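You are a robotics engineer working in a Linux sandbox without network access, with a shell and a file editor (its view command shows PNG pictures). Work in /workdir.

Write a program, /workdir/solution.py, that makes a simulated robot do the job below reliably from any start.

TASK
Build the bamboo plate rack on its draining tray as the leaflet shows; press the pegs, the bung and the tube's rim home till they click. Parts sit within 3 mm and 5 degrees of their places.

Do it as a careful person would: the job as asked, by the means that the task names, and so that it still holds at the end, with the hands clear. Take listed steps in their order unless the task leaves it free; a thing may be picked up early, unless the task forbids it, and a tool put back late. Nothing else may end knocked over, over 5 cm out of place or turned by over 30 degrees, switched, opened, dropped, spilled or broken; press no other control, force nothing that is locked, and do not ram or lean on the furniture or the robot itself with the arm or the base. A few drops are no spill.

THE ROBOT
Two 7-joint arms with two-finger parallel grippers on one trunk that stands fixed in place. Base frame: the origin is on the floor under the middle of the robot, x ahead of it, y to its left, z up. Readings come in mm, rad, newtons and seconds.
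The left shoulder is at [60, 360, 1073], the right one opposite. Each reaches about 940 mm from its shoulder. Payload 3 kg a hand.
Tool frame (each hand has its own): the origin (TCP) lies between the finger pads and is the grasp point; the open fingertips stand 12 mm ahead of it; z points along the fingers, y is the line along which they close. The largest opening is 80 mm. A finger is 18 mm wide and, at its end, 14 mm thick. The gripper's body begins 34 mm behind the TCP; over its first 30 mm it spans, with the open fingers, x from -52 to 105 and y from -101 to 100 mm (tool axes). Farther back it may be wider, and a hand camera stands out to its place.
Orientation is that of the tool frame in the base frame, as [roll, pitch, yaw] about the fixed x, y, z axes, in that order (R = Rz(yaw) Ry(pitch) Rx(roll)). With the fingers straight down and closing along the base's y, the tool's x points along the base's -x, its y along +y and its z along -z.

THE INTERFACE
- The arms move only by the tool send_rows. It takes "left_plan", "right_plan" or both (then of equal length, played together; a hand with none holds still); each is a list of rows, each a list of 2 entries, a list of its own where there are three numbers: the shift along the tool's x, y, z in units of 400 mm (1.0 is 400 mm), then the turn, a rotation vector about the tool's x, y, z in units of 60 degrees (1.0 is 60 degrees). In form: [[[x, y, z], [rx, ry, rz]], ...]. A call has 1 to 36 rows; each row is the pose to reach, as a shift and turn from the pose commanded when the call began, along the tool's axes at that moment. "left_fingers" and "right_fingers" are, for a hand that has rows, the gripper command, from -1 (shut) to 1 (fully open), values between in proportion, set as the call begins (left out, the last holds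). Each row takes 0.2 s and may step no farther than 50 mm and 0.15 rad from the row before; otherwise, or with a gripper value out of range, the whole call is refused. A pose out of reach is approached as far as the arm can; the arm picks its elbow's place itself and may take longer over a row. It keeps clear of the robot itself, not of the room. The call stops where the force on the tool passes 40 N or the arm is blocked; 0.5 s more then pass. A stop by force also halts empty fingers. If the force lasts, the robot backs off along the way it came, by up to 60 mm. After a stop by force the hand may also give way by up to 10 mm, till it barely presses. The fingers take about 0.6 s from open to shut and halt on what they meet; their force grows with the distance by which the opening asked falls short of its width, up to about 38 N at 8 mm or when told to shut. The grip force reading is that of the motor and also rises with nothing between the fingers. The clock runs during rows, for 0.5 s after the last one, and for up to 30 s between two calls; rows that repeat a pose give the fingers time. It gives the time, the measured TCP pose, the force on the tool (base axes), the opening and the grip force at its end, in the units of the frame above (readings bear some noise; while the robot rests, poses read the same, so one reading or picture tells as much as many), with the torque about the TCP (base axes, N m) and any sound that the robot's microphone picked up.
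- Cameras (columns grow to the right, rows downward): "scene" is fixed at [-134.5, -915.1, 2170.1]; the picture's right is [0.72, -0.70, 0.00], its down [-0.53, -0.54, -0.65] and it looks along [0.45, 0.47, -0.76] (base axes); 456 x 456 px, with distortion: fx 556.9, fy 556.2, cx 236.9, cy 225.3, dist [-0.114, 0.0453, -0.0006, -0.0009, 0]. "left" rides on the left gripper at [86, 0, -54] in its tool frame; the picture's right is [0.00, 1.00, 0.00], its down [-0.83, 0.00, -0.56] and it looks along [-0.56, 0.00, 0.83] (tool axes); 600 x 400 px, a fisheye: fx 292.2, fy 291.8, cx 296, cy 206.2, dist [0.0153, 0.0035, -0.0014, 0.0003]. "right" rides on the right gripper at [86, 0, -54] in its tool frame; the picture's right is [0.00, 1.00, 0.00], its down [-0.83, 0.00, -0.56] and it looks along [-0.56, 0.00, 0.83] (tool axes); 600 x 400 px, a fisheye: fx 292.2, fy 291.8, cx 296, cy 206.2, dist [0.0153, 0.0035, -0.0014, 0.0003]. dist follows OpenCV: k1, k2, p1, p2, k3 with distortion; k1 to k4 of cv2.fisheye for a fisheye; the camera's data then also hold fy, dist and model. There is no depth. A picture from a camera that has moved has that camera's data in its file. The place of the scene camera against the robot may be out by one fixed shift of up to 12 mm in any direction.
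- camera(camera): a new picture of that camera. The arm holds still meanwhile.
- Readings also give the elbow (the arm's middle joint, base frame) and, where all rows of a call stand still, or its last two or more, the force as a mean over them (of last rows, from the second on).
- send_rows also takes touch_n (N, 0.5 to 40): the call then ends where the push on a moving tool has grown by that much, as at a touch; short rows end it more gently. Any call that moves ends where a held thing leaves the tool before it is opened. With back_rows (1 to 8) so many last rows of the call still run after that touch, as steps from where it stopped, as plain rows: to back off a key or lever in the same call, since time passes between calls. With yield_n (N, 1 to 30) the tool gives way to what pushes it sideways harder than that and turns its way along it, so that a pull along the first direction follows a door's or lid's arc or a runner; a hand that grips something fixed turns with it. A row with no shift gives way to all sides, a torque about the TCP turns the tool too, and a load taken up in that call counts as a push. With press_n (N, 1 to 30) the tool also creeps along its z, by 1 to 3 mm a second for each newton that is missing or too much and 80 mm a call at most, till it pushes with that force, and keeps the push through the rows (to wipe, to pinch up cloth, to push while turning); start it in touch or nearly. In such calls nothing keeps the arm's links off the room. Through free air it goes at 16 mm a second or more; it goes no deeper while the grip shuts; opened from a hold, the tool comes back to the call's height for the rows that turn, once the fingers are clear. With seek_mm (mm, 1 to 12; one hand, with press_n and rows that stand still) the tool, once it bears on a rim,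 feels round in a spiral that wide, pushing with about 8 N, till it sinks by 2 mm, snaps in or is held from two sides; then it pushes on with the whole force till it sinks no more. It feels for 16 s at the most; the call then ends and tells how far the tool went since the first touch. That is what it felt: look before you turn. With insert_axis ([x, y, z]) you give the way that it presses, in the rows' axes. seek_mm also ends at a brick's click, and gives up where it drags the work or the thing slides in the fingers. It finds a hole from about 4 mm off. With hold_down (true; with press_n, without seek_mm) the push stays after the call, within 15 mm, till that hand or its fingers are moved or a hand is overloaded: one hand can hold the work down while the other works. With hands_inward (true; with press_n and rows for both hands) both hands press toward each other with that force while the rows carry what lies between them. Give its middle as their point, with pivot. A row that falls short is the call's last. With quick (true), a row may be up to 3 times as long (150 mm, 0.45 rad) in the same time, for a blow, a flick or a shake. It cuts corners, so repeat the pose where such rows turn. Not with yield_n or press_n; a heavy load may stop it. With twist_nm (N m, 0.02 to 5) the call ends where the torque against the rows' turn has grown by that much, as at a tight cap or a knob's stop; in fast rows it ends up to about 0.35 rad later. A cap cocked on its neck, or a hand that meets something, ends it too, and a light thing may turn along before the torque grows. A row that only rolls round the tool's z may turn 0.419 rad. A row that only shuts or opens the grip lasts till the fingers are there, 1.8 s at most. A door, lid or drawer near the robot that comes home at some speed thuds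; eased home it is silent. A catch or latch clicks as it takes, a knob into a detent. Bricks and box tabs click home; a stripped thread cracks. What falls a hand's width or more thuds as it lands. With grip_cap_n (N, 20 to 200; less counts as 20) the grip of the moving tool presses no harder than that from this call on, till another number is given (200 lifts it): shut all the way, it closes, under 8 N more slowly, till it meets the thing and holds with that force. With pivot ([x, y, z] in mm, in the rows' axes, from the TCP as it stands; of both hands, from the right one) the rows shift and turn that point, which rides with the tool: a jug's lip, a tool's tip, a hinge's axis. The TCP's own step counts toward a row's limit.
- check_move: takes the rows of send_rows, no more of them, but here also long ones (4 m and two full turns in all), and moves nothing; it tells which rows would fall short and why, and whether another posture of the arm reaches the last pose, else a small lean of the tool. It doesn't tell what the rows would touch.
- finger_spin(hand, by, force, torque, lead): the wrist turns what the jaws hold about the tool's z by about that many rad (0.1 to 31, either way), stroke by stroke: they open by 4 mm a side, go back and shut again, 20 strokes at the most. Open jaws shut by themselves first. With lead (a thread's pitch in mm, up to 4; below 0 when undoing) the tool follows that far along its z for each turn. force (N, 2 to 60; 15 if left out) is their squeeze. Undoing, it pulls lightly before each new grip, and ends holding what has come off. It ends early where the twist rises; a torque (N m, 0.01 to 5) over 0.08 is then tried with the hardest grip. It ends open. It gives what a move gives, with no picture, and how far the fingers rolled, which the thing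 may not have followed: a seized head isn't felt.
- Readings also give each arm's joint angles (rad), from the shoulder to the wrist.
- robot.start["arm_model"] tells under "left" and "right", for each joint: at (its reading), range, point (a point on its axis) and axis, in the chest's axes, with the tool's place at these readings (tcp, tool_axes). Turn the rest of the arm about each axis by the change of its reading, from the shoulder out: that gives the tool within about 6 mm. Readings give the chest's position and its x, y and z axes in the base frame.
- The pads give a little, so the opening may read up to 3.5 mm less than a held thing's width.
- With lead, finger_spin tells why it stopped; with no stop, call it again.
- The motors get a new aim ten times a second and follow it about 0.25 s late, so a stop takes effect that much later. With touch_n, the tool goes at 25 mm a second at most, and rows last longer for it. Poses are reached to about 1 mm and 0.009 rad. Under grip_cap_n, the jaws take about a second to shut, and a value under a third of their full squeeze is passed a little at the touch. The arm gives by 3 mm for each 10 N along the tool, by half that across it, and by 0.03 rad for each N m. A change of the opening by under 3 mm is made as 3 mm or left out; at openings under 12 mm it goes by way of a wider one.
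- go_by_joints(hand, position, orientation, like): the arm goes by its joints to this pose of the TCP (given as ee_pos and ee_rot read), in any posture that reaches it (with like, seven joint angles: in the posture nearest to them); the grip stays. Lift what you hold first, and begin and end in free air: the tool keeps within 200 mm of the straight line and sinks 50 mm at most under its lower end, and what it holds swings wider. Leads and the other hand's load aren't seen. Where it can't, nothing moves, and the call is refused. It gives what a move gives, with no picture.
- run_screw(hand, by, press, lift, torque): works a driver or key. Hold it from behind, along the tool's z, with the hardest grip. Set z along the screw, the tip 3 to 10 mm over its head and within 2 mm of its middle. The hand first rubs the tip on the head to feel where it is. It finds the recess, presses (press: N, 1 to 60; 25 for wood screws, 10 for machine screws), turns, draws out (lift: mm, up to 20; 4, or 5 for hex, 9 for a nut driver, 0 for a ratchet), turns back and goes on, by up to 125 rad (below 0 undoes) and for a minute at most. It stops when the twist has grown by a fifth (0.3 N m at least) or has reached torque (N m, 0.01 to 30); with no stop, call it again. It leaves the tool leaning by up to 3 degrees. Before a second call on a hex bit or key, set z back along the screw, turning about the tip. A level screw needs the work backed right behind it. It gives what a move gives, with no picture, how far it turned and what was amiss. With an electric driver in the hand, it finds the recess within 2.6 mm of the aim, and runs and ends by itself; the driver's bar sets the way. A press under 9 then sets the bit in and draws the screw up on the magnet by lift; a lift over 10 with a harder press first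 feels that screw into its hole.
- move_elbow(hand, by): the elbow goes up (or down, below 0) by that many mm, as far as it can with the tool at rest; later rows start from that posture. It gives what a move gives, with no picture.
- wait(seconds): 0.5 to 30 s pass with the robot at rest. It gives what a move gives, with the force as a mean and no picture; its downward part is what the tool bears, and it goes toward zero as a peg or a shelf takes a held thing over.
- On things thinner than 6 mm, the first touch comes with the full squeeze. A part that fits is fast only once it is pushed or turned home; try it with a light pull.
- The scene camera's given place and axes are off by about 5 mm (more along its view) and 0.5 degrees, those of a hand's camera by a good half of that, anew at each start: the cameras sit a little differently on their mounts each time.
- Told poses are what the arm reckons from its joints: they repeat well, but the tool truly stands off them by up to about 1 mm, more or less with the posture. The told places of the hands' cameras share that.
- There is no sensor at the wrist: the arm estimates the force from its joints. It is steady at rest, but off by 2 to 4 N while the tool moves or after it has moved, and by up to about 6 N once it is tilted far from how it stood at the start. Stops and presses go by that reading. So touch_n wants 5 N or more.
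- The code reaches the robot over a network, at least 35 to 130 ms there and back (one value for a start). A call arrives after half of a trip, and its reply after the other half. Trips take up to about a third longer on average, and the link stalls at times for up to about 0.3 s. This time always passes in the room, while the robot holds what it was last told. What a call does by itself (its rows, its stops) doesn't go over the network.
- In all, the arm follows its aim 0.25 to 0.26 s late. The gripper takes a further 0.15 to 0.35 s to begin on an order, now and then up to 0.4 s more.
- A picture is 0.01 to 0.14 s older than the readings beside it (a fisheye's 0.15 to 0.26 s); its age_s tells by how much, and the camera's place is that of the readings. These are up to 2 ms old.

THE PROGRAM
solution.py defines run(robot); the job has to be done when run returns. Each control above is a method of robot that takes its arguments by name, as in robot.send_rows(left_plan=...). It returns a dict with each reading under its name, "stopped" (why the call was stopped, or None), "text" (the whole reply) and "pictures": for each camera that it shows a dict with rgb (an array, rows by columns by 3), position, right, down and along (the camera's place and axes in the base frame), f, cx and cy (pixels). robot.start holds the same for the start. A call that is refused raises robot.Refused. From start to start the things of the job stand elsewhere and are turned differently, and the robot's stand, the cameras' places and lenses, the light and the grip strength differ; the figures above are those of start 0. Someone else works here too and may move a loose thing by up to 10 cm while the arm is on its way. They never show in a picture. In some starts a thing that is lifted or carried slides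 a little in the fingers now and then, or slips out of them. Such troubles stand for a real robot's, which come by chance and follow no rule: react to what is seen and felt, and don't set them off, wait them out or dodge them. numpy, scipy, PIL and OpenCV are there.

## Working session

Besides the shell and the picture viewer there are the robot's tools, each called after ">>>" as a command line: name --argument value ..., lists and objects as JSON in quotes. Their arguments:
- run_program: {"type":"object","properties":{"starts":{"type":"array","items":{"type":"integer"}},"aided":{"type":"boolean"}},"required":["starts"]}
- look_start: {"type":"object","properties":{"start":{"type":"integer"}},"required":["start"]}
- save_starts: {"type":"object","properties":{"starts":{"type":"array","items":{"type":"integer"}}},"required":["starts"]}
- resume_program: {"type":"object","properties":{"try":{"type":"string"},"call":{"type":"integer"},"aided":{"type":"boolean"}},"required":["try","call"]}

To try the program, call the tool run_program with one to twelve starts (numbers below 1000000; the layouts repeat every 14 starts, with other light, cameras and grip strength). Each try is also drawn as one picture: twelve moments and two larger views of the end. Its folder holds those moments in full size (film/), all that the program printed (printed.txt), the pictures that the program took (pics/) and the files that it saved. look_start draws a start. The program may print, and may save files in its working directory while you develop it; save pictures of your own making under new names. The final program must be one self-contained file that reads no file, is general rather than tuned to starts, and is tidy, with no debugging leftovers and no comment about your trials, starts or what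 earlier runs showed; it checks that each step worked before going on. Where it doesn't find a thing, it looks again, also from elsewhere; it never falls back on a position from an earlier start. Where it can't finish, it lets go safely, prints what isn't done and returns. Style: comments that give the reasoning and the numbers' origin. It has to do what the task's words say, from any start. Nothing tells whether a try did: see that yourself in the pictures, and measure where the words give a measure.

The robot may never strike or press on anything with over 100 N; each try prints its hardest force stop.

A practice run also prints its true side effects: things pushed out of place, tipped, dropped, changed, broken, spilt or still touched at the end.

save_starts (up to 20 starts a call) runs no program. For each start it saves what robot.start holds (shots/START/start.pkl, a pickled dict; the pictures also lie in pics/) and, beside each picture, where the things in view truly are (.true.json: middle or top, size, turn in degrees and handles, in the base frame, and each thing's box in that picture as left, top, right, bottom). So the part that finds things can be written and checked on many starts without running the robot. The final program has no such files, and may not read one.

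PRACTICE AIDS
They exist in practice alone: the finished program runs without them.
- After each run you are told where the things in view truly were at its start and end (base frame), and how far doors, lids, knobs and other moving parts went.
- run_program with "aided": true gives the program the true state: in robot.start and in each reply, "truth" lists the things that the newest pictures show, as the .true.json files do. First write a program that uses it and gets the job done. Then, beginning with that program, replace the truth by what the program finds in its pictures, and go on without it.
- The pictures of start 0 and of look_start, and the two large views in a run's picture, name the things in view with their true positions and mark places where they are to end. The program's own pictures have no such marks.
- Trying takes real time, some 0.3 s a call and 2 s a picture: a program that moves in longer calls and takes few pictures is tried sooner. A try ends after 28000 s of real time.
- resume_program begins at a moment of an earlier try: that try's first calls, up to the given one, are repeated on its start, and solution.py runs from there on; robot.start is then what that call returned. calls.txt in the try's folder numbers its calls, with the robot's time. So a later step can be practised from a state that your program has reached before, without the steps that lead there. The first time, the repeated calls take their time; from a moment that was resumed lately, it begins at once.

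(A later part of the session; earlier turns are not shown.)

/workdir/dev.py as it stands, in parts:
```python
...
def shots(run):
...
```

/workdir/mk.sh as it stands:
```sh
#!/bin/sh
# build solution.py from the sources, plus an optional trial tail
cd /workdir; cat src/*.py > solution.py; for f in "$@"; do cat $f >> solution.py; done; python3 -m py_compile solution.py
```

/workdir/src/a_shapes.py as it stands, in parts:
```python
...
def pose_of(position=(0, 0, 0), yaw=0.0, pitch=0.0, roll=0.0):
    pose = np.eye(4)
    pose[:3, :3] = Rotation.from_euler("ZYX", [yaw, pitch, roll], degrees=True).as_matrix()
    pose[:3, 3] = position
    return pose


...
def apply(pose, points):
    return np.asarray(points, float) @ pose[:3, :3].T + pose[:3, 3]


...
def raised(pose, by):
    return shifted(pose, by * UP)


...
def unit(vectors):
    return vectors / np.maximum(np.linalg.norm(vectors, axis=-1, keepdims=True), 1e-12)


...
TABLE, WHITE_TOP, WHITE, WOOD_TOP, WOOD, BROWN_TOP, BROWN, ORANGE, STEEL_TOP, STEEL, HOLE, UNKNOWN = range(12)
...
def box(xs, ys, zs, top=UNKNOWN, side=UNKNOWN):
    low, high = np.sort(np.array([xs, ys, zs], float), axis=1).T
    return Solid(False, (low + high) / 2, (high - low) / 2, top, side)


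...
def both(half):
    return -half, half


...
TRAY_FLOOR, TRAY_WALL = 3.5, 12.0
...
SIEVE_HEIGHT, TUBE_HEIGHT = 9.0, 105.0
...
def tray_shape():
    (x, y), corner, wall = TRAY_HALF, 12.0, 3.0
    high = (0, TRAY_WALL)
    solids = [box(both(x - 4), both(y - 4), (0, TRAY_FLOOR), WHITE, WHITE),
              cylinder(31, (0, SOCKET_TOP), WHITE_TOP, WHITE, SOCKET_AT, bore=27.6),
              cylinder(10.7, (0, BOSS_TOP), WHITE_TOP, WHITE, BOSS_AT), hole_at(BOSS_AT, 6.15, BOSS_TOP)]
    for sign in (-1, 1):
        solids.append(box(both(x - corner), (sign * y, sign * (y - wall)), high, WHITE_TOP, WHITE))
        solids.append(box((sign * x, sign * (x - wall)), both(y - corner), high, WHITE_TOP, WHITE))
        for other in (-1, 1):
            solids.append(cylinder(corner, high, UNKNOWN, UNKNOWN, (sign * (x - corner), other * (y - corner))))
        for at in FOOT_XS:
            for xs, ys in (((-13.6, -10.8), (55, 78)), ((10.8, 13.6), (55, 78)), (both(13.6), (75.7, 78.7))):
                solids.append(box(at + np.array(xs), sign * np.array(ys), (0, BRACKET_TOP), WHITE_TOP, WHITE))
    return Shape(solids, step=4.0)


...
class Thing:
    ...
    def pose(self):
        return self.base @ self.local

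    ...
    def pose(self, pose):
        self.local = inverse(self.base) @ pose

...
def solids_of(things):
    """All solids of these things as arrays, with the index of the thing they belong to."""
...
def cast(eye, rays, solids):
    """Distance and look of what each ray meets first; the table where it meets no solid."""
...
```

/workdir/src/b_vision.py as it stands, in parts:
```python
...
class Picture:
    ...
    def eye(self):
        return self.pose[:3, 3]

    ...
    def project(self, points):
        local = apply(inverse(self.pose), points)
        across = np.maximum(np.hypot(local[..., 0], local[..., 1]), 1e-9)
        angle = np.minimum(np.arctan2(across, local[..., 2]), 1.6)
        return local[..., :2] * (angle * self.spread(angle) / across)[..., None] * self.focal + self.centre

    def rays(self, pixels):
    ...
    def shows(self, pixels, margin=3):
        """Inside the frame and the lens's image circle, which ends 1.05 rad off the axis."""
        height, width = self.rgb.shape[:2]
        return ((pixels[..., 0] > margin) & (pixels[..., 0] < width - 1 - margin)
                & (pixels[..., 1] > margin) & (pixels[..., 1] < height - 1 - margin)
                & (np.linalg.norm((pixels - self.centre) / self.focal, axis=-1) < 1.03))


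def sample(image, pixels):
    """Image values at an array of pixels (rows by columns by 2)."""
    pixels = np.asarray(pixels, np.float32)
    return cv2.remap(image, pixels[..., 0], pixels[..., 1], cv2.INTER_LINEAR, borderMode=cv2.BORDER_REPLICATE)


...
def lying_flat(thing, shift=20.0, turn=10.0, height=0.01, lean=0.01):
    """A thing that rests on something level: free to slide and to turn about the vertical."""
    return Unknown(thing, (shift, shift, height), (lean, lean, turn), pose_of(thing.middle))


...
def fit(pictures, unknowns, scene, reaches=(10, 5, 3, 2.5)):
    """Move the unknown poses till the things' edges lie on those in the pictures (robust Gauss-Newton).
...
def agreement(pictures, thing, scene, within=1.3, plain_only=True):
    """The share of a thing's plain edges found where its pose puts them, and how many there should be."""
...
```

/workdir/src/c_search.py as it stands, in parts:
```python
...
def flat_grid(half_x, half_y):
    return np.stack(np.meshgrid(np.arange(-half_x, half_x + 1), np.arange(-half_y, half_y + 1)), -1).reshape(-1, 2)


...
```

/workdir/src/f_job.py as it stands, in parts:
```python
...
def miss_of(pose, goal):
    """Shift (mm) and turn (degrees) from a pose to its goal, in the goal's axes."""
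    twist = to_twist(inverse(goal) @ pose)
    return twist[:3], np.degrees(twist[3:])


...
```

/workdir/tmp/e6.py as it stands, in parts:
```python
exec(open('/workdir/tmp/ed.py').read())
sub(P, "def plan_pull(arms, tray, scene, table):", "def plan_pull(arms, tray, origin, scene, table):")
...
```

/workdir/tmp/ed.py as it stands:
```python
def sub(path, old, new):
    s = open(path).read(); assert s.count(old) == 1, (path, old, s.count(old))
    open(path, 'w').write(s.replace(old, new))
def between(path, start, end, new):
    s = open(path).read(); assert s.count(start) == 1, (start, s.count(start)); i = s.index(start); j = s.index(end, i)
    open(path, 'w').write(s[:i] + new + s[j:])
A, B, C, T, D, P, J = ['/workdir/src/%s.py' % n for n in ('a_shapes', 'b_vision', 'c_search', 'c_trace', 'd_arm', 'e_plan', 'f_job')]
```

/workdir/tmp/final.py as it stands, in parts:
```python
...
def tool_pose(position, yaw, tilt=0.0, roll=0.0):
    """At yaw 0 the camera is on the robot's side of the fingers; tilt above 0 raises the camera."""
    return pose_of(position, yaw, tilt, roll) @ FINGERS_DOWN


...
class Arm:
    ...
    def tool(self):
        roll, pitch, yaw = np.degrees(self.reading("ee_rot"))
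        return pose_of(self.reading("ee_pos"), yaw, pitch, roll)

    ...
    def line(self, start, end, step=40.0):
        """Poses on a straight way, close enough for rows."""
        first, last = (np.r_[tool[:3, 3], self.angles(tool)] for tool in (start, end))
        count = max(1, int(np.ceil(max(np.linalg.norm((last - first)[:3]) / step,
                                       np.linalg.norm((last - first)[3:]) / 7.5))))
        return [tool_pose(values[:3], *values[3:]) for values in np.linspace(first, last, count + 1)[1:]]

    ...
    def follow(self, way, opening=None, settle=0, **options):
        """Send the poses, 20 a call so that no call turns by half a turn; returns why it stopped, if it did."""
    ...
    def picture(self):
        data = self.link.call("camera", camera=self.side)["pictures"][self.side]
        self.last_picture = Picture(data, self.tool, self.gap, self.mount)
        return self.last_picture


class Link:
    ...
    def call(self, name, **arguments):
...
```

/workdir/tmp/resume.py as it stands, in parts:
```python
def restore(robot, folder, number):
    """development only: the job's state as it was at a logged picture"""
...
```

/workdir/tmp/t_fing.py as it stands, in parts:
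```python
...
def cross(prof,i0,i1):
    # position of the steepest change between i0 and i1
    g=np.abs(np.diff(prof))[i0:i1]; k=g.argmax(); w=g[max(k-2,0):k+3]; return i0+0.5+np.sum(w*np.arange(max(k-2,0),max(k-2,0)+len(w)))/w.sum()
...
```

View /workdir/tmp/a.png

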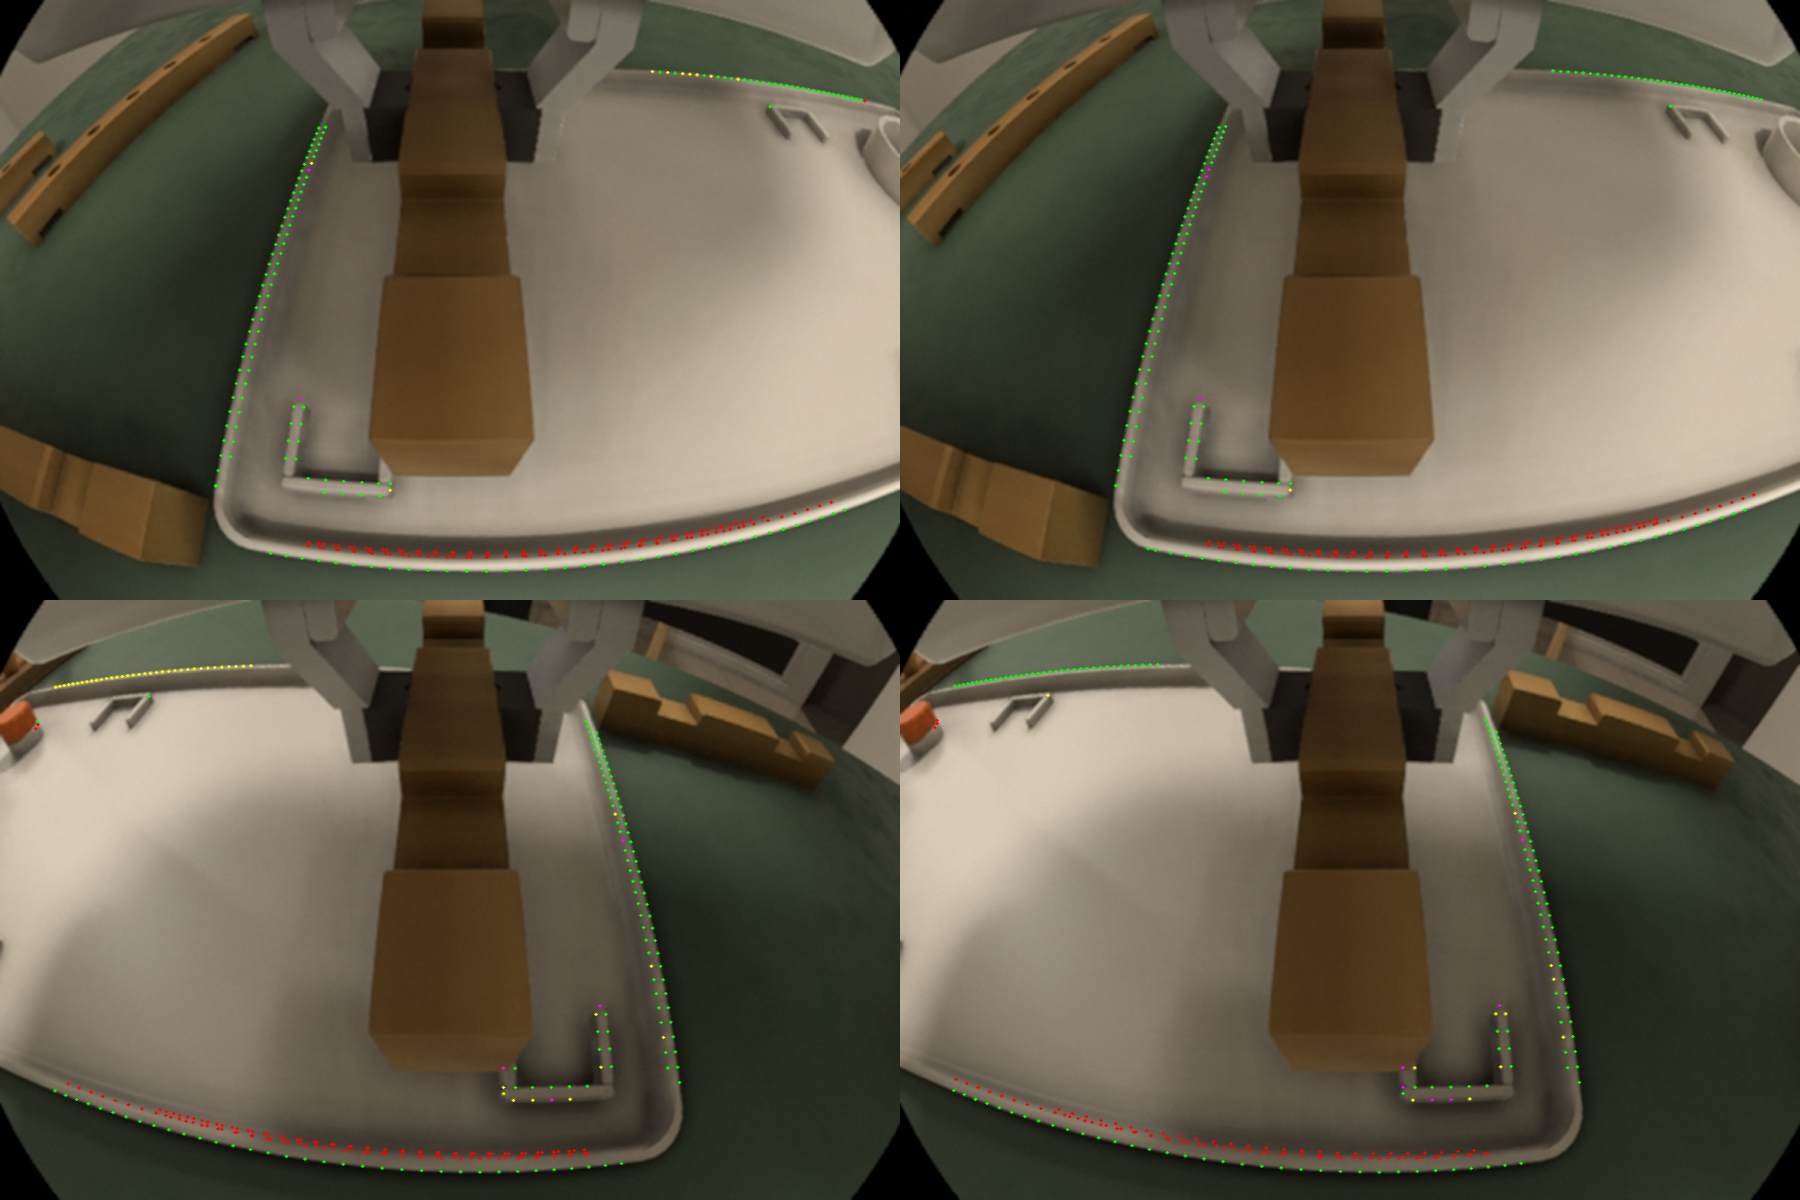

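```bash
cd /workdir && python3 - <<'EOF'
exec(open('tmp/ed.py').read())
sub(A,'box(both(x - 4), both(y - 4), (0, TRAY_FLOOR), WHITE, WHITE)','box(both(x - wall), both(y - wall), (0, TRAY_FLOOR), WHITE, WHITE)')
EOF
./py - <<'EOF'
from dev import *
ps={p.number:p for p in shots('040_start52')}
for n in (68,90):
    p=ps[n]; tray=p.scene[0]; before=tray.pose
    fit([p],[lying_flat(tray,1.5,0.7)],p.scene,(9,5,3))
    print(n,agreement([p],tray,p.scene,within=2.0),miss_of(tray.pose,before))
EOF
cat > tmp/x_b.py <<'EOF'

def _run(robot):
    job=restore(robot,"038_start68",364); left,right=job.arms
    right.follow(right.line(right.aim,raised(right.aim,200),40),settle=2)
    def go(arm,tool):
        r=Rotation.from_matrix(tool[:3,:3]).as_euler("xyz")
        job.link.call("go_by_joints",hand=arm.side,position=list(tool[:3,3]),orientation=list(r)); arm.aim=arm.tool
    for yaw in (90,60,120,0,180):
        try: go(right,pose_of((600,-120,1020),roll=90)@tool_pose((0,0,0),yaw+180,34)); break
        except Trouble as e: print(e)
    for flip in (1,-1):
        z=np.array([0,-.83,-.56*flip]); x=np.array([0,.56,-.83*flip]); t=np.eye(4); t[:3,:3]=np.c_[x,np.cross(z,x),z]
        t[:3,3]=np.array([600,70,1020])-86*x+54*z
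        try: go(left,t); break
        except Trouble as e: print(e)
    left.picture(); print(left.tool[:3,3],right.tool[:3,3],right.gap)
EOF
./mk.sh tmp/log.py tmp/resume.py tmp/x_b.py
```

```text
68 (np.float64(0.9932693149812838), np.float64(105.94497767848651)) (array([0.98, 3.33, 0.  ]), array([ 0. , -0. ,  0.3]))
90 (np.float64(0.9853828937345278), np.float64(107.64039670434146)) (array([-0.41, -2.08,  0.  ]), array([-0. , -0. , -0.3]))
```

>>> resume_program --try "038_start68" --call 370

```text
start 68: the program ran to its end; ended at 888 s after 5 calls; force stops 0; side effects: rack sieve is still touched; picture: runs/041_start68/film.png
truly, at the start (base frame, mm): draining tray middle [764.0, 93.0, 751.0], turned -8.0 degrees; rack foot middle [636.0, 330.0, 752.0], turned -16.0 degrees; rack rail middle [816.0, 408.0, 751.0], turned -177.0 degrees; rack foot middle [876.0, 313.0, 752.0], turned 165.0 degrees; rack rail middle [797.0, 484.0, 751.0], turned 15.0 degrees; drain sieve middle [921.0, -418.0, 744.0], turned -144.0 degrees; chopstick tube middle [957.0, -329.0, 792.0], turned 111.0 degrees; rack peg middle [670.0, -199.0, 784.0], turned -92.0 degrees; rack peg middle [714.0, -201.0, 784.0], turned -92.0 degrees; rack peg middle [758.0, -203.0, 784.0], turned -92.0 degrees; rack peg middle [802.0, -204.0, 784.0], turned -92.0 degrees; rack peg middle [845.0, -206.0, 784.0], turned -92.0 degrees; rack peg middle [668.0, -243.0, 784.0], turned -92.0 degrees; rack peg middle [712.0, -245.0, 784.0], turned -92.0 degrees; rack peg middle [756.0, -247.0, 784.0], turned -92.0 degrees; rack peg middle [800.0, -248.0, 784.0], turned -92.0 degrees
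truly, at the end (base frame, mm): draining tray middle [730.0, 127.0, 751.0], turned -9.0 degrees; rack foot middle [598.0, 148.0, 756.0], turned -99.0 degrees; rack rail middle [699.0, 170.0, 765.0], turned 171.0 degrees; rack foot middle [788.0, 119.0, 756.0], turned 81.0 degrees; rack rail middle [688.0, 96.0, 765.0], turned -9.0 degrees; drain sieve middle [599.0, -107.0, 1018.0], turned 0.0 degrees; chopstick tube middle [957.0, -329.0, 792.0], turned 111.0 degrees; rack peg middle [771.0, 160.0, 804.0], turned -67.0 degrees; rack peg middle [735.0, 165.0, 804.0], turned -24.0 degrees; rack peg middle [699.0, 170.0, 804.0], turned -54.0 degrees; rack peg middle [664.0, 176.0, 804.0], turned -67.0 degrees; rack peg middle [628.0, 181.0, 804.0], turned -83.0 degrees; rack peg middle [617.0, 106.0, 804.0], turned -83.0 degrees; rack peg middle [653.0, 101.0, 804.0], turned -98.0 degrees; rack peg middle [688.0, 96.0, 804.0], turned -98.0 degrees; rack peg middle [723.0, 90.0, 804.0], turned -69.0 degrees
go_by_joints was refused (it found no way there; nothing moved)
[ 599.3  -23.5 1060.8] [ 600.3 -119.9 1019.8] 52.6
```

```bash
cd /workdir && ls runs/041_start68/pics | tail -3; python3 -c "
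import cv2,glob
f=sorted(glob.glob('/workdir/runs/041_start68/pics/*left.png'))[-1]; im=cv2.imread(f); cv2.imwrite('/workdir/tmp/a.png',cv2.resize(im,None,fx=1.5,fy=1.5))"
```

```text
422_left.json
422_left.png
```

View /workdir/tmp/a.png

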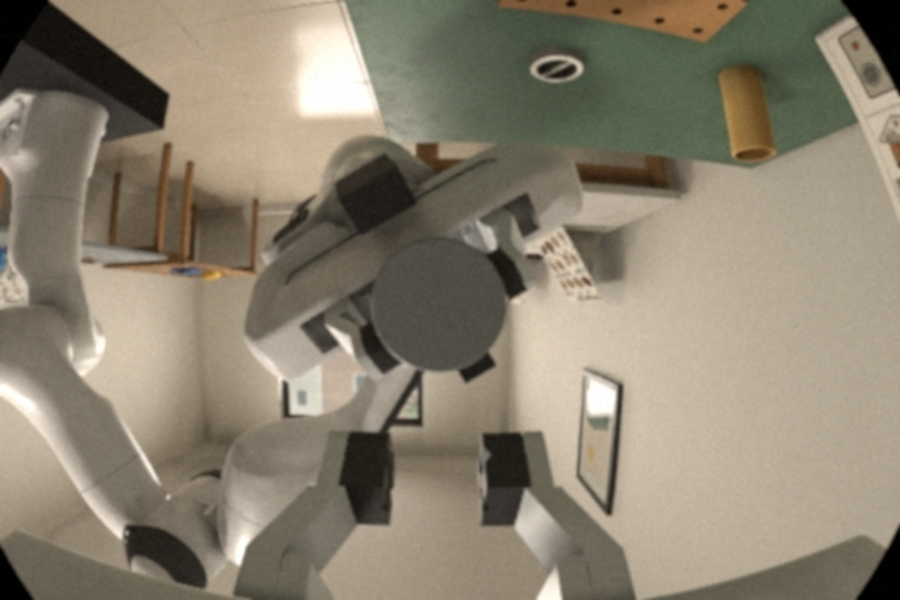

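```bash
cd /workdir && cat > tmp/t_dots.py <<'EOF'
from dev import *
def spots(picture, sieve, scene, shift=(0,0,0)):
    facing = unit(picture.eye - sieve.middle) @ sieve.pose[:3, 2]
    face = np.c_[flat_grid(14, 14), np.full(29 ** 2, SIEVE_HEIGHT * (facing > 0))]
    points = apply(sieve.pose, face)+shift
    pixels = picture.project(points)
    hidden = cast(picture.eye, picture.rays(pixels), solids_of([picture.hand] + [t for t in scene if t is not sieve]))[0]
    shown = picture.shows(pixels) & (hidden > np.linalg.norm(points - picture.eye, axis=1))
    bright = picture.looks[..., 0]
    v=sample(bright - cv2.GaussianBlur(bright, (0, 0), 2.5), [pixels[shown]]) if shown.any() else np.zeros(1)
    return facing, 292/np.linalg.norm(picture.eye - sieve.middle), shown.mean(), np.median(np.abs(v))
for run in sys.argv[1:]:
    S=shots(run)
    for i,s in enumerate(S):
        if s.what=='found' and s.kind=='sieve':
            sieve=[t for t in s.scene if t.kind=='sieve'][0]
            print(run,'  '.join('f%.2f r%.2f s%.2f %.3f (%.3f)'%(*spots(p,sieve,s.scene),spots(p,sieve,s.scene,(-60,0,-9))[3]) for p in S[:i] if p.what=='round' and p.number>s.number-12))
EOF
./py tmp/t_dots.py 039_start42 040_start55 040_start59 038_start54 $(grep -l "found sieve" runs/03[0-5]*/log.txt runs/02*/log.txt | cut -d/ -f2); cat tmp/drop.py
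```

```text
039_start42 f0.98 r1.15 s1.00 0.080 (0.007)  f0.86 r1.01 s1.00 0.072 (0.023)  f0.89 r1.05 s1.00 0.076 (0.007)  f0.90 r1.06 s1.00 0.078 (0.005)
040_start55 f0.95 r1.08 s1.00 0.083 (0.006)  f0.83 r0.94 s1.00 0.072 (0.000)  f0.92 r1.04 s1.00 0.087 (0.007)  f0.95 r1.08 s1.00 0.091 (0.004)
040_start59 f0.95 r1.07 s1.00 0.074 (0.004)  f0.83 r0.93 s1.00 0.060 (0.006)  f0.92 r1.04 s1.00 0.080 (0.004)  f0.95 r1.08 s1.00 0.079 (0.004)
038_start54 f0.95 r1.05 s1.00 0.005 (0.010)  f0.92 r1.03 s1.00 0.005 (0.006)  f0.95 r1.06 s1.00 0.006 (0.010)  f0.88 r0.98 s0.20 0.037 (0.011)
030_start14 f0.98 r1.11 s1.00 0.116 (0.007)  f0.91 r1.02 s1.00 0.105 (0.007)  f0.91 r1.03 s1.00 0.096 (0.008)  f0.90 r1.02 s1.00 0.116 (0.005)
030_start14 f0.98 r1.11 s1.00 0.112 (0.008)  f0.90 r1.02 s1.00 0.109 (0.007)  f0.91 r1.02 s1.00 0.093 (0.008)  f0.90 r1.01 s1.00 0.113 (0.005)
030_start14 f0.91 r1.02 s1.00 0.094 (0.008)  f0.90 r1.01 s1.00 0.114 (0.005)  f0.98 r1.10 s1.00 0.117 (0.007)  f0.90 r1.02 s1.00 0.104 (0.008)  f0.91 r1.03 s1.00 0.098 (0.008)  f0.90 r1.02 s1.00 0.118 (0.005)
030_start14 f0.91 r1.03 s1.00 0.096 (0.008)  f0.90 r1.02 s1.00 0.117 (0.005)  f0.98 r1.11 s1.00 0.117 (0.008)  f0.90 r1.02 s1.00 0.106 (0.006)  f0.91 r1.03 s1.00 0.096 (0.007)  f0.90 r1.02 s1.00 0.118 (0.005)
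030_start14 f0.91 r1.03 s1.00 0.095 (0.007)  f0.90 r1.02 s1.00 0.118 (0.005)  f0.98 r1.11 s1.00 0.116 (0.007)  f0.91 r1.02 s1.00 0.106 (0.007)  f0.91 r1.02 s1.00 0.094 (0.007)  f0.90 r1.01 s1.00 0.118 (0.005)
030_start14 f0.91 r1.02 s1.00 0.093 (0.007)  f0.90 r1.01 s1.00 0.119 (0.005)  f0.98 r1.11 s1.00 0.114 (0.007)  f0.90 r1.02 s1.00 0.104 (0.008)  f0.91 r1.03 s1.00 0.092 (0.007)  f0.90 r1.02 s1.00 0.116 (0.005)
030_start17 f0.97 r1.09 s1.00 0.108 (0.007)  f0.88 r0.99 s1.00 0.103 (0.005)  f0.92 r1.04 s1.00 0.116 (0.006)  f0.93 r1.06 s1.00 0.114 (0.005)
032_start16 f0.98 r1.09 s0.97 0.019 (0.037)  f0.91 r1.01 s0.95 0.020 (0.020)  f0.91 r1.01 s0.97 0.015 (0.021)  f0.90 r1.00 s0.93 0.021 (0.016)
032_start16 f0.98 r1.09 s0.97 0.018 (0.025)  f0.94 r1.04 s0.96 0.021 (0.022)  f0.88 r0.98 s0.97 0.014 (0.018)  f0.86 r0.95 s0.90 0.030 (0.012)
032_start16 f0.88 r0.98 s0.96 0.014 (0.020)  f0.86 r0.95 s0.90 0.030 (0.012)  f0.98 r1.09 s0.97 0.012 (0.042)  f0.91 r1.01 s0.95 0.018 (0.018)  f0.91 r1.01 s0.97 0.012 (0.020)  f0.90 r1.00 s0.93 0.022 (0.014)
032_start16 f0.98 r1.09 s0.97 0.018 (0.027)  f0.91 r1.01 s0.95 0.020 (0.021)  f0.91 r1.01 s0.97 0.012 (0.024)  f0.90 r1.00 s0.93 0.021 (0.016)
032_start16 f0.75 r0.83 s0.00 0.000 (0.000)  f0.65 r0.73 s0.95 0.047 (0.047)  f0.83 r0.92 s0.94 0.025 (0.022)  f0.95 r1.05 s0.97 0.018 (0.056)
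032_start16 f0.83 r0.92 s0.93 0.025 (0.023)  f0.95 r1.05 s0.97 0.018 (0.056)  f0.98 r1.09 s0.97 0.018 (0.038)  f0.91 r1.01 s0.95 0.017 (0.025)  f0.91 r1.01 s0.97 0.013 (0.020)  f0.90 r1.00 s0.93 0.019 (0.016)
032_start16 f0.98 r1.09 s0.97 0.017 (0.031)  f0.94 r1.04 s0.96 0.020 (0.018)  f0.88 r0.98 s0.97 0.014 (0.023)  f0.85 r0.95 s0.90 0.029 (0.013)
032_start16 f0.88 r0.98 s0.97 0.014 (0.024)  f0.85 r0.95 s0.90 0.029 (0.013)  f0.98 r1.09 s0.97 0.013 (0.044)  f0.91 r1.01 s0.95 0.017 (0.014)  f0.91 r1.01 s0.97 0.011 (0.019)  f0.90 r1.00 s0.93 0.018 (0.013)
032_start16 f0.75 r0.83 s0.00 0.000 (0.000)  f0.65 r0.72 s0.92 0.043 (0.045)  f0.82 r0.92 s0.91 0.031 (0.023)  f0.94 r1.05 s0.93 0.018 (0.049)
032_start16 f0.82 r0.92 s0.93 0.031 (0.028)  f0.94 r1.05 s0.97 0.018 (0.053)  f0.98 r1.09 s0.97 0.019 (0.032)  f0.90 r1.01 s0.95 0.020 (0.020)  f0.91 r1.01 s0.97 0.012 (0.024)  f0.90 r1.00 s0.93 0.019 (0.013)
032_start16 f0.73 r0.81 s0.00 0.000 (0.000)  f0.63 r0.70 s0.91 0.059 (0.045)  f0.80 r0.89 s0.90 0.028 (0.021)  f0.93 r1.03 s0.93 0.022 (0.054)
032_start22 f0.98 r1.10 s0.00 0.000 (0.000)  f0.90 r1.01 s0.00 0.000 (0.000)  f0.91 r1.02 s0.00 0.000 (0.000)  f0.90 r1.02 s0.00 0.000 (0.000)
032_start22 f0.68 r0.76 s0.00 0.000 (0.000)  f0.55 r0.62 s0.00 0.000 (0.000)  f0.66 r0.74 s0.00 0.000 (0.000)  f0.86 r0.96 s0.00 0.000 (0.000)
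032_start22 f0.66 r0.74 s0.00 0.000 (0.000)  f0.86 r0.96 s0.00 0.000 (0.000)  f0.98 r1.10 s0.00 0.000 (0.000)  f0.90 r1.01 s0.00 0.000 (0.000)  f0.91 r1.02 s0.00 0.000 (0.000)  f0.90 r1.01 s0.00 0.000 (0.000)
032_start22 f0.69 r0.78 s0.00 0.000 (0.000)  f0.56 r0.63 s0.00 0.000 (0.000)  f0.68 r0.76 s0.00 0.000 (0.000)  f0.87 r0.98 s0.00 0.000 (0.000)
032_start22 f0.68 r0.76 s0.00 0.000 (0.000)  f0.87 r0.98 s0.00 0.000 (0.000)  f0.98 r1.10 s0.00 0.000 (0.000)  f0.90 r1.01 s0.00 0.000 (0.000)  f0.91 r1.02 s0.00 0.000 (0.000)  f0.90 r1.02 s0.00 0.000 (0.000)
032_start22 f0.69 r0.78 s0.00 0.000 (0.000)  f0.56 r0.63 s0.00 0.000 (0.000)  f0.68 r0.76 s0.00 0.000 (0.000)  f0.88 r0.98 s0.00 0.000 (0.000)
032_start22 f0.68 r0.76 s0.00 0.000 (0.000)  f0.88 r0.98 s0.00 0.000 (0.000)  f0.98 r1.10 s0.00 0.000 (0.000)  f0.90 r1.01 s0.00 0.000 (0.000)  f0.91 r1.02 s0.00 0.000 (0.000)  f0.90 r1.01 s0.00 0.000 (0.000)
032_start22 f0.69 r0.77 s0.00 0.000 (0.000)  f0.56 r0.62 s0.00 0.000 (0.000)  f0.67 r0.75 s0.00 0.000 (0.000)  f0.87 r0.97 s0.00 0.000 (0.000)
032_start22 f0.06 r0.80 s0.58 0.122 (0.065)  f0.30 r1.07 s0.94 0.012 (0.031)  f0.69 r1.25 s1.00 0.008 (0.013)  f0.39 r1.13 s0.85 0.007 (0.024)  f0.75 r1.12 s1.00 0.007 (0.014)  f0.97 r1.12 s0.87 0.005 (0.009)
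032_start22 f0.80 r1.12 s1.00 0.007 (0.013)  f0.97 r1.12 s0.86 0.005 (0.009)  f0.66 r1.24 s1.00 0.009 (0.013)  f0.41 r1.12 s0.86 0.009 (0.025)  f0.79 r1.13 s1.00 0.008 (0.017)  f0.96 r1.12 s0.88 0.005 (0.010)
032_start24 f0.82 r1.16 s1.00 0.047 (0.006)  f0.54 r1.04 s1.00 0.061 (0.009)  f0.78 r1.11 s1.00 0.107 (0.007)  f0.99 r1.12 s1.00 0.114 (0.009)
032_start26 f-0.99 r1.11 s1.00 0.103 (0.008)  f-0.88 r0.98 s1.00 0.095 (0.008)  f-0.89 r1.00 s1.00 0.090 (0.007)  f-0.91 r1.03 s1.00 0.101 (0.008)
032_start26 f-0.98 r1.10 s1.00 0.103 (0.008)  f-0.90 r1.01 s1.00 0.097 (0.008)  f-0.91 r1.02 s1.00 0.093 (0.008)  f-0.91 r1.02 s1.00 0.101 (0.007)
032_start26 f-0.98 r1.10 s1.00 0.103 (0.007)  f-0.90 r1.01 s1.00 0.097 (0.009)  f-0.91 r1.02 s1.00 0.092 (0.009)  f-0.91 r1.02 s1.00 0.103 (0.008)
032_start26 f-0.98 r1.10 s1.00 0.103 (0.008)  f-0.90 r1.01 s1.00 0.095 (0.009)  f-0.91 r1.03 s1.00 0.092 (0.008)  f-0.91 r1.02 s1.00 0.099 (0.007)
032_start26 f-0.98 r1.10 s1.00 0.102 (0.008)  f-0.90 r1.01 s1.00 0.093 (0.007)  f-0.91 r1.02 s1.00 0.091 (0.009)  f-0.91 r1.02 s1.00 0.103 (0.008)
032_start26 f-0.98 r1.10 s1.00 0.101 (0.009)  f-0.90 r1.01 s1.00 0.096 (0.008)  f-0.91 r1.03 s1.00 0.094 (0.009)  f-0.91 r1.02 s1.00 0.104 (0.008)
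032_start26 f-0.98 r1.10 s1.00 0.100 (0.007)  f-0.90 r1.01 s1.00 0.099 (0.010)  f-0.91 r1.02 s1.00 0.094 (0.009)  f-0.91 r1.02 s1.00 0.104 (0.009)
032_start26 f-0.98 r1.10 s1.00 0.098 (0.008)  f-0.90 r1.01 s1.00 0.097 (0.009)  f-0.91 r1.02 s1.00 0.094 (0.009)  f-0.91 r1.02 s1.00 0.104 (0.008)
032_start26 f-0.98 r1.10 s1.00 0.098 (0.008)  f-0.90 r1.01 s1.00 0.097 (0.009)  f-0.91 r1.02 s1.00 0.094 (0.009)  f-0.91 r1.02 s1.00 0.101 (0.008)
032_start26 f-0.98 r1.10 s1.00 0.098 (0.009)  f-0.90 r1.01 s1.00 0.097 (0.008)  f-0.91 r1.02 s1.00 0.096 (0.009)  f-0.91 r1.02 s1.00 0.099 (0.008)
032_start26 f-0.98 r1.10 s1.00 0.101 (0.008)  f-0.90 r1.01 s1.00 0.096 (0.010)  f-0.91 r1.02 s1.00 0.093 (0.009)  f-0.91 r1.02 s1.00 0.103 (0.008)
032_start26 f-0.98 r1.10 s1.00 0.100 (0.007)  f-0.90 r1.01 s1.00 0.095 (0.008)  f-0.91 r1.03 s1.00 0.096 (0.009)  f-0.91 r1.02 s1.00 0.101 (0.007)
032_start26 f-0.98 r1.10 s1.00 0.102 (0.009)  f-0.90 r1.01 s1.00 0.095 (0.010)  f-0.91 r1.03 s1.00 0.096 (0.010)  f-0.91 r1.02 s1.00 0.103 (0.007)
032_start26 f-0.98 r1.10 s1.00 0.102 (0.008)  f-0.90 r1.01 s1.00 0.094 (0.008)  f-0.91 r1.02 s1.00 0.096 (0.010)  f-0.91 r1.02 s1.00 0.101 (0.009)
032_start26 f-0.98 r1.10 s1.00 0.102 (0.009)  f-0.90 r1.01 s1.00 0.095 (0.009)  f-0.91 r1.03 s1.00 0.093 (0.010)  f-0.91 r1.02 s1.00 0.105 (0.008)
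027_start0 f0.98 r1.10 s1.00 0.106 (0.006)  f0.91 r1.01 s1.00 0.098 (0.005)  f0.91 r1.02 s1.00 0.091 (0.006)  f0.90 r1.00 s1.00 0.105 (0.006)
027_start0 f0.91 r1.02 s1.00 0.091 (0.006)  f0.90 r1.00 s1.00 0.106 (0.006)  f0.98 r1.09 s1.00 0.104 (0.006)  f0.91 r1.01 s1.00 0.099 (0.005)  f0.91 r1.01 s1.00 0.094 (0.007)  f0.90 r1.00 s1.00 0.104 (0.006)
027_start0 f0.99 r1.10 s1.00 0.102 (0.006)  f0.88 r0.98 s1.00 0.096 (0.007)  f0.89 r1.00 s1.00 0.090 (0.007)  f0.92 r1.03 s1.00 0.102 (0.006)
027_start10 f0.98 r1.12 s1.00 0.102 (0.005)  f0.90 r1.04 s1.00 0.096 (0.007)  f0.91 r1.05 s1.00 0.089 (0.008)  f0.90 r1.03 s1.00 0.103 (0.007)
027_start10 f0.84 r0.97 s1.00 0.094 (0.008)  f0.65 r0.74 s0.93 0.051 (0.017)  f0.71 r0.82 s0.99 0.067 (0.010)  f0.91 r1.05 s1.00 0.088 (0.007)
027_start10 f0.71 r0.82 s0.99 0.067 (0.010)  f0.91 r1.05 s1.00 0.088 (0.007)  f0.98 r1.13 s1.00 0.105 (0.006)  f0.90 r1.04 s1.00 0.096 (0.008)  f0.91 r1.05 s1.00 0.088 (0.007)  f0.90 r1.03 s1.00 0.105 (0.006)
027_start10 f0.47 r1.01 s1.00 0.095 (0.008)  f0.15 r0.77 s0.97 0.057 (0.014)  f0.19 r0.84 s1.00 0.068 (0.010)  f0.56 r1.08 s1.00 0.085 (0.006)
027_start10 f0.56 r1.08 s1.00 0.085 (0.006)  f0.90 r1.16 s1.00 0.105 (0.008)  f0.54 r1.06 s1.00 0.096 (0.010)  f0.58 r1.07 s1.00 0.088 (0.008)  f0.87 r1.06 s1.00 0.101 (0.006)
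027_start10 f0.47 r1.01 s1.00 0.095 (0.008)  f0.15 r0.77 s0.98 0.061 (0.014)  f0.19 r0.84 s1.00 0.072 (0.010)  f0.55 r1.09 s1.00 0.084 (0.007)
027_start10 f0.89 r1.15 s1.00 0.106 (0.010)  f0.53 r1.06 s1.00 0.092 (0.008)  f0.55 r1.07 s1.00 0.090 (0.006)  f0.85 r1.06 s1.00 0.100 (0.006)
027_start10 f0.45 r0.99 s1.00 0.096 (0.009)  f0.14 r0.76 s0.96 0.057 (0.013)  f0.17 r0.83 s1.00 0.075 (0.008)  f0.52 r1.08 s1.00 0.089 (0.007)
027_start10 f0.17 r0.83 s1.00 0.075 (0.008)  f0.52 r1.08 s1.00 0.089 (0.007)  f0.89 r1.15 s1.00 0.105 (0.009)  f0.53 r1.06 s1.00 0.096 (0.010)  f0.55 r1.07 s1.00 0.088 (0.007)  f0.85 r1.06 s1.00 0.102 (0.006)
027_start10 f0.48 r1.01 s1.00 0.096 (0.008)  f0.15 r0.77 s0.95 0.061 (0.012)  f0.18 r0.84 s1.00 0.075 (0.008)  f0.54 r1.08 s1.00 0.086 (0.006)
027_start10 f0.18 r0.84 s1.00 0.075 (0.008)  f0.54 r1.08 s1.00 0.086 (0.006)  f0.89 r1.15 s1.00 0.106 (0.009)  f0.53 r1.06 s1.00 0.095 (0.009)  f0.55 r1.07 s1.00 0.087 (0.007)  f0.85 r1.06 s1.00 0.103 (0.006)
027_start10 f0.45 r1.01 s1.00 0.093 (0.009)  f0.13 r0.77 s0.98 0.055 (0.016)  f0.20 r0.84 s1.00 0.069 (0.009)  f0.57 r1.08 s1.00 0.086 (0.007)

# development: let parts fall on their way, to try the recovery
import time as _time
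_seed = int(_time.time() * 1000) % 100000; _rng = np.random.default_rng(_seed); note("seed", _seed)
CHANCE = dict(bung=0.7, foot=0.7, rail=0.7, peg=0.03, sieve=0.9, tube=0.8, rim=0.9)
_take, _go, _install, _armed, _dropped = Job.take, Job.go, Job.install, [False], set()
def _take2(self, part, plan):
    _take(self, part, plan); _armed[0] = part not in _dropped and _rng.random() < CHANCE[part.kind]; _dropped.add(part)
def _go2(self, arm, way, **options):
    if self.load and _armed[0]:
        _armed[0] = False; k = int(min(_rng.integers(2, 15), len(way) - 1))
        self.feel(arm, way[:k]); note("DROP", self.load.kind, k, len(way), self.load.middle)
        arm.follow(way[k:k + 2], min(arm.gap + 10, 80), settle=1); arm.follow([arm.aim], 0, settle=4)
        self.feel(arm, [arm.aim])
    return _go(self, arm, way, **options)
_fill = Job.fill
def _fill2(self, rail):
    try: _fill(self, rail)
    except Trouble as e: note("TROUBLE", "GAVE UP", e); print("gave up:", e); self.empty_hand()
Job.take, Job.go, Job.fill = _take2, _go2, _fill2
_plan_step, _dragged = plan_step, set()
def plan_step(arms, part, seat, scene, table):
    if part in _dropped and part not in _dragged and part.parent is None and np.ptp(part.points[:, 2]) < 60:
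        _dragged.add(part)
        if _rng.random() < 0.4: return NO_PLAN
    return _plan_step(arms, part, seat, scene, table)
```

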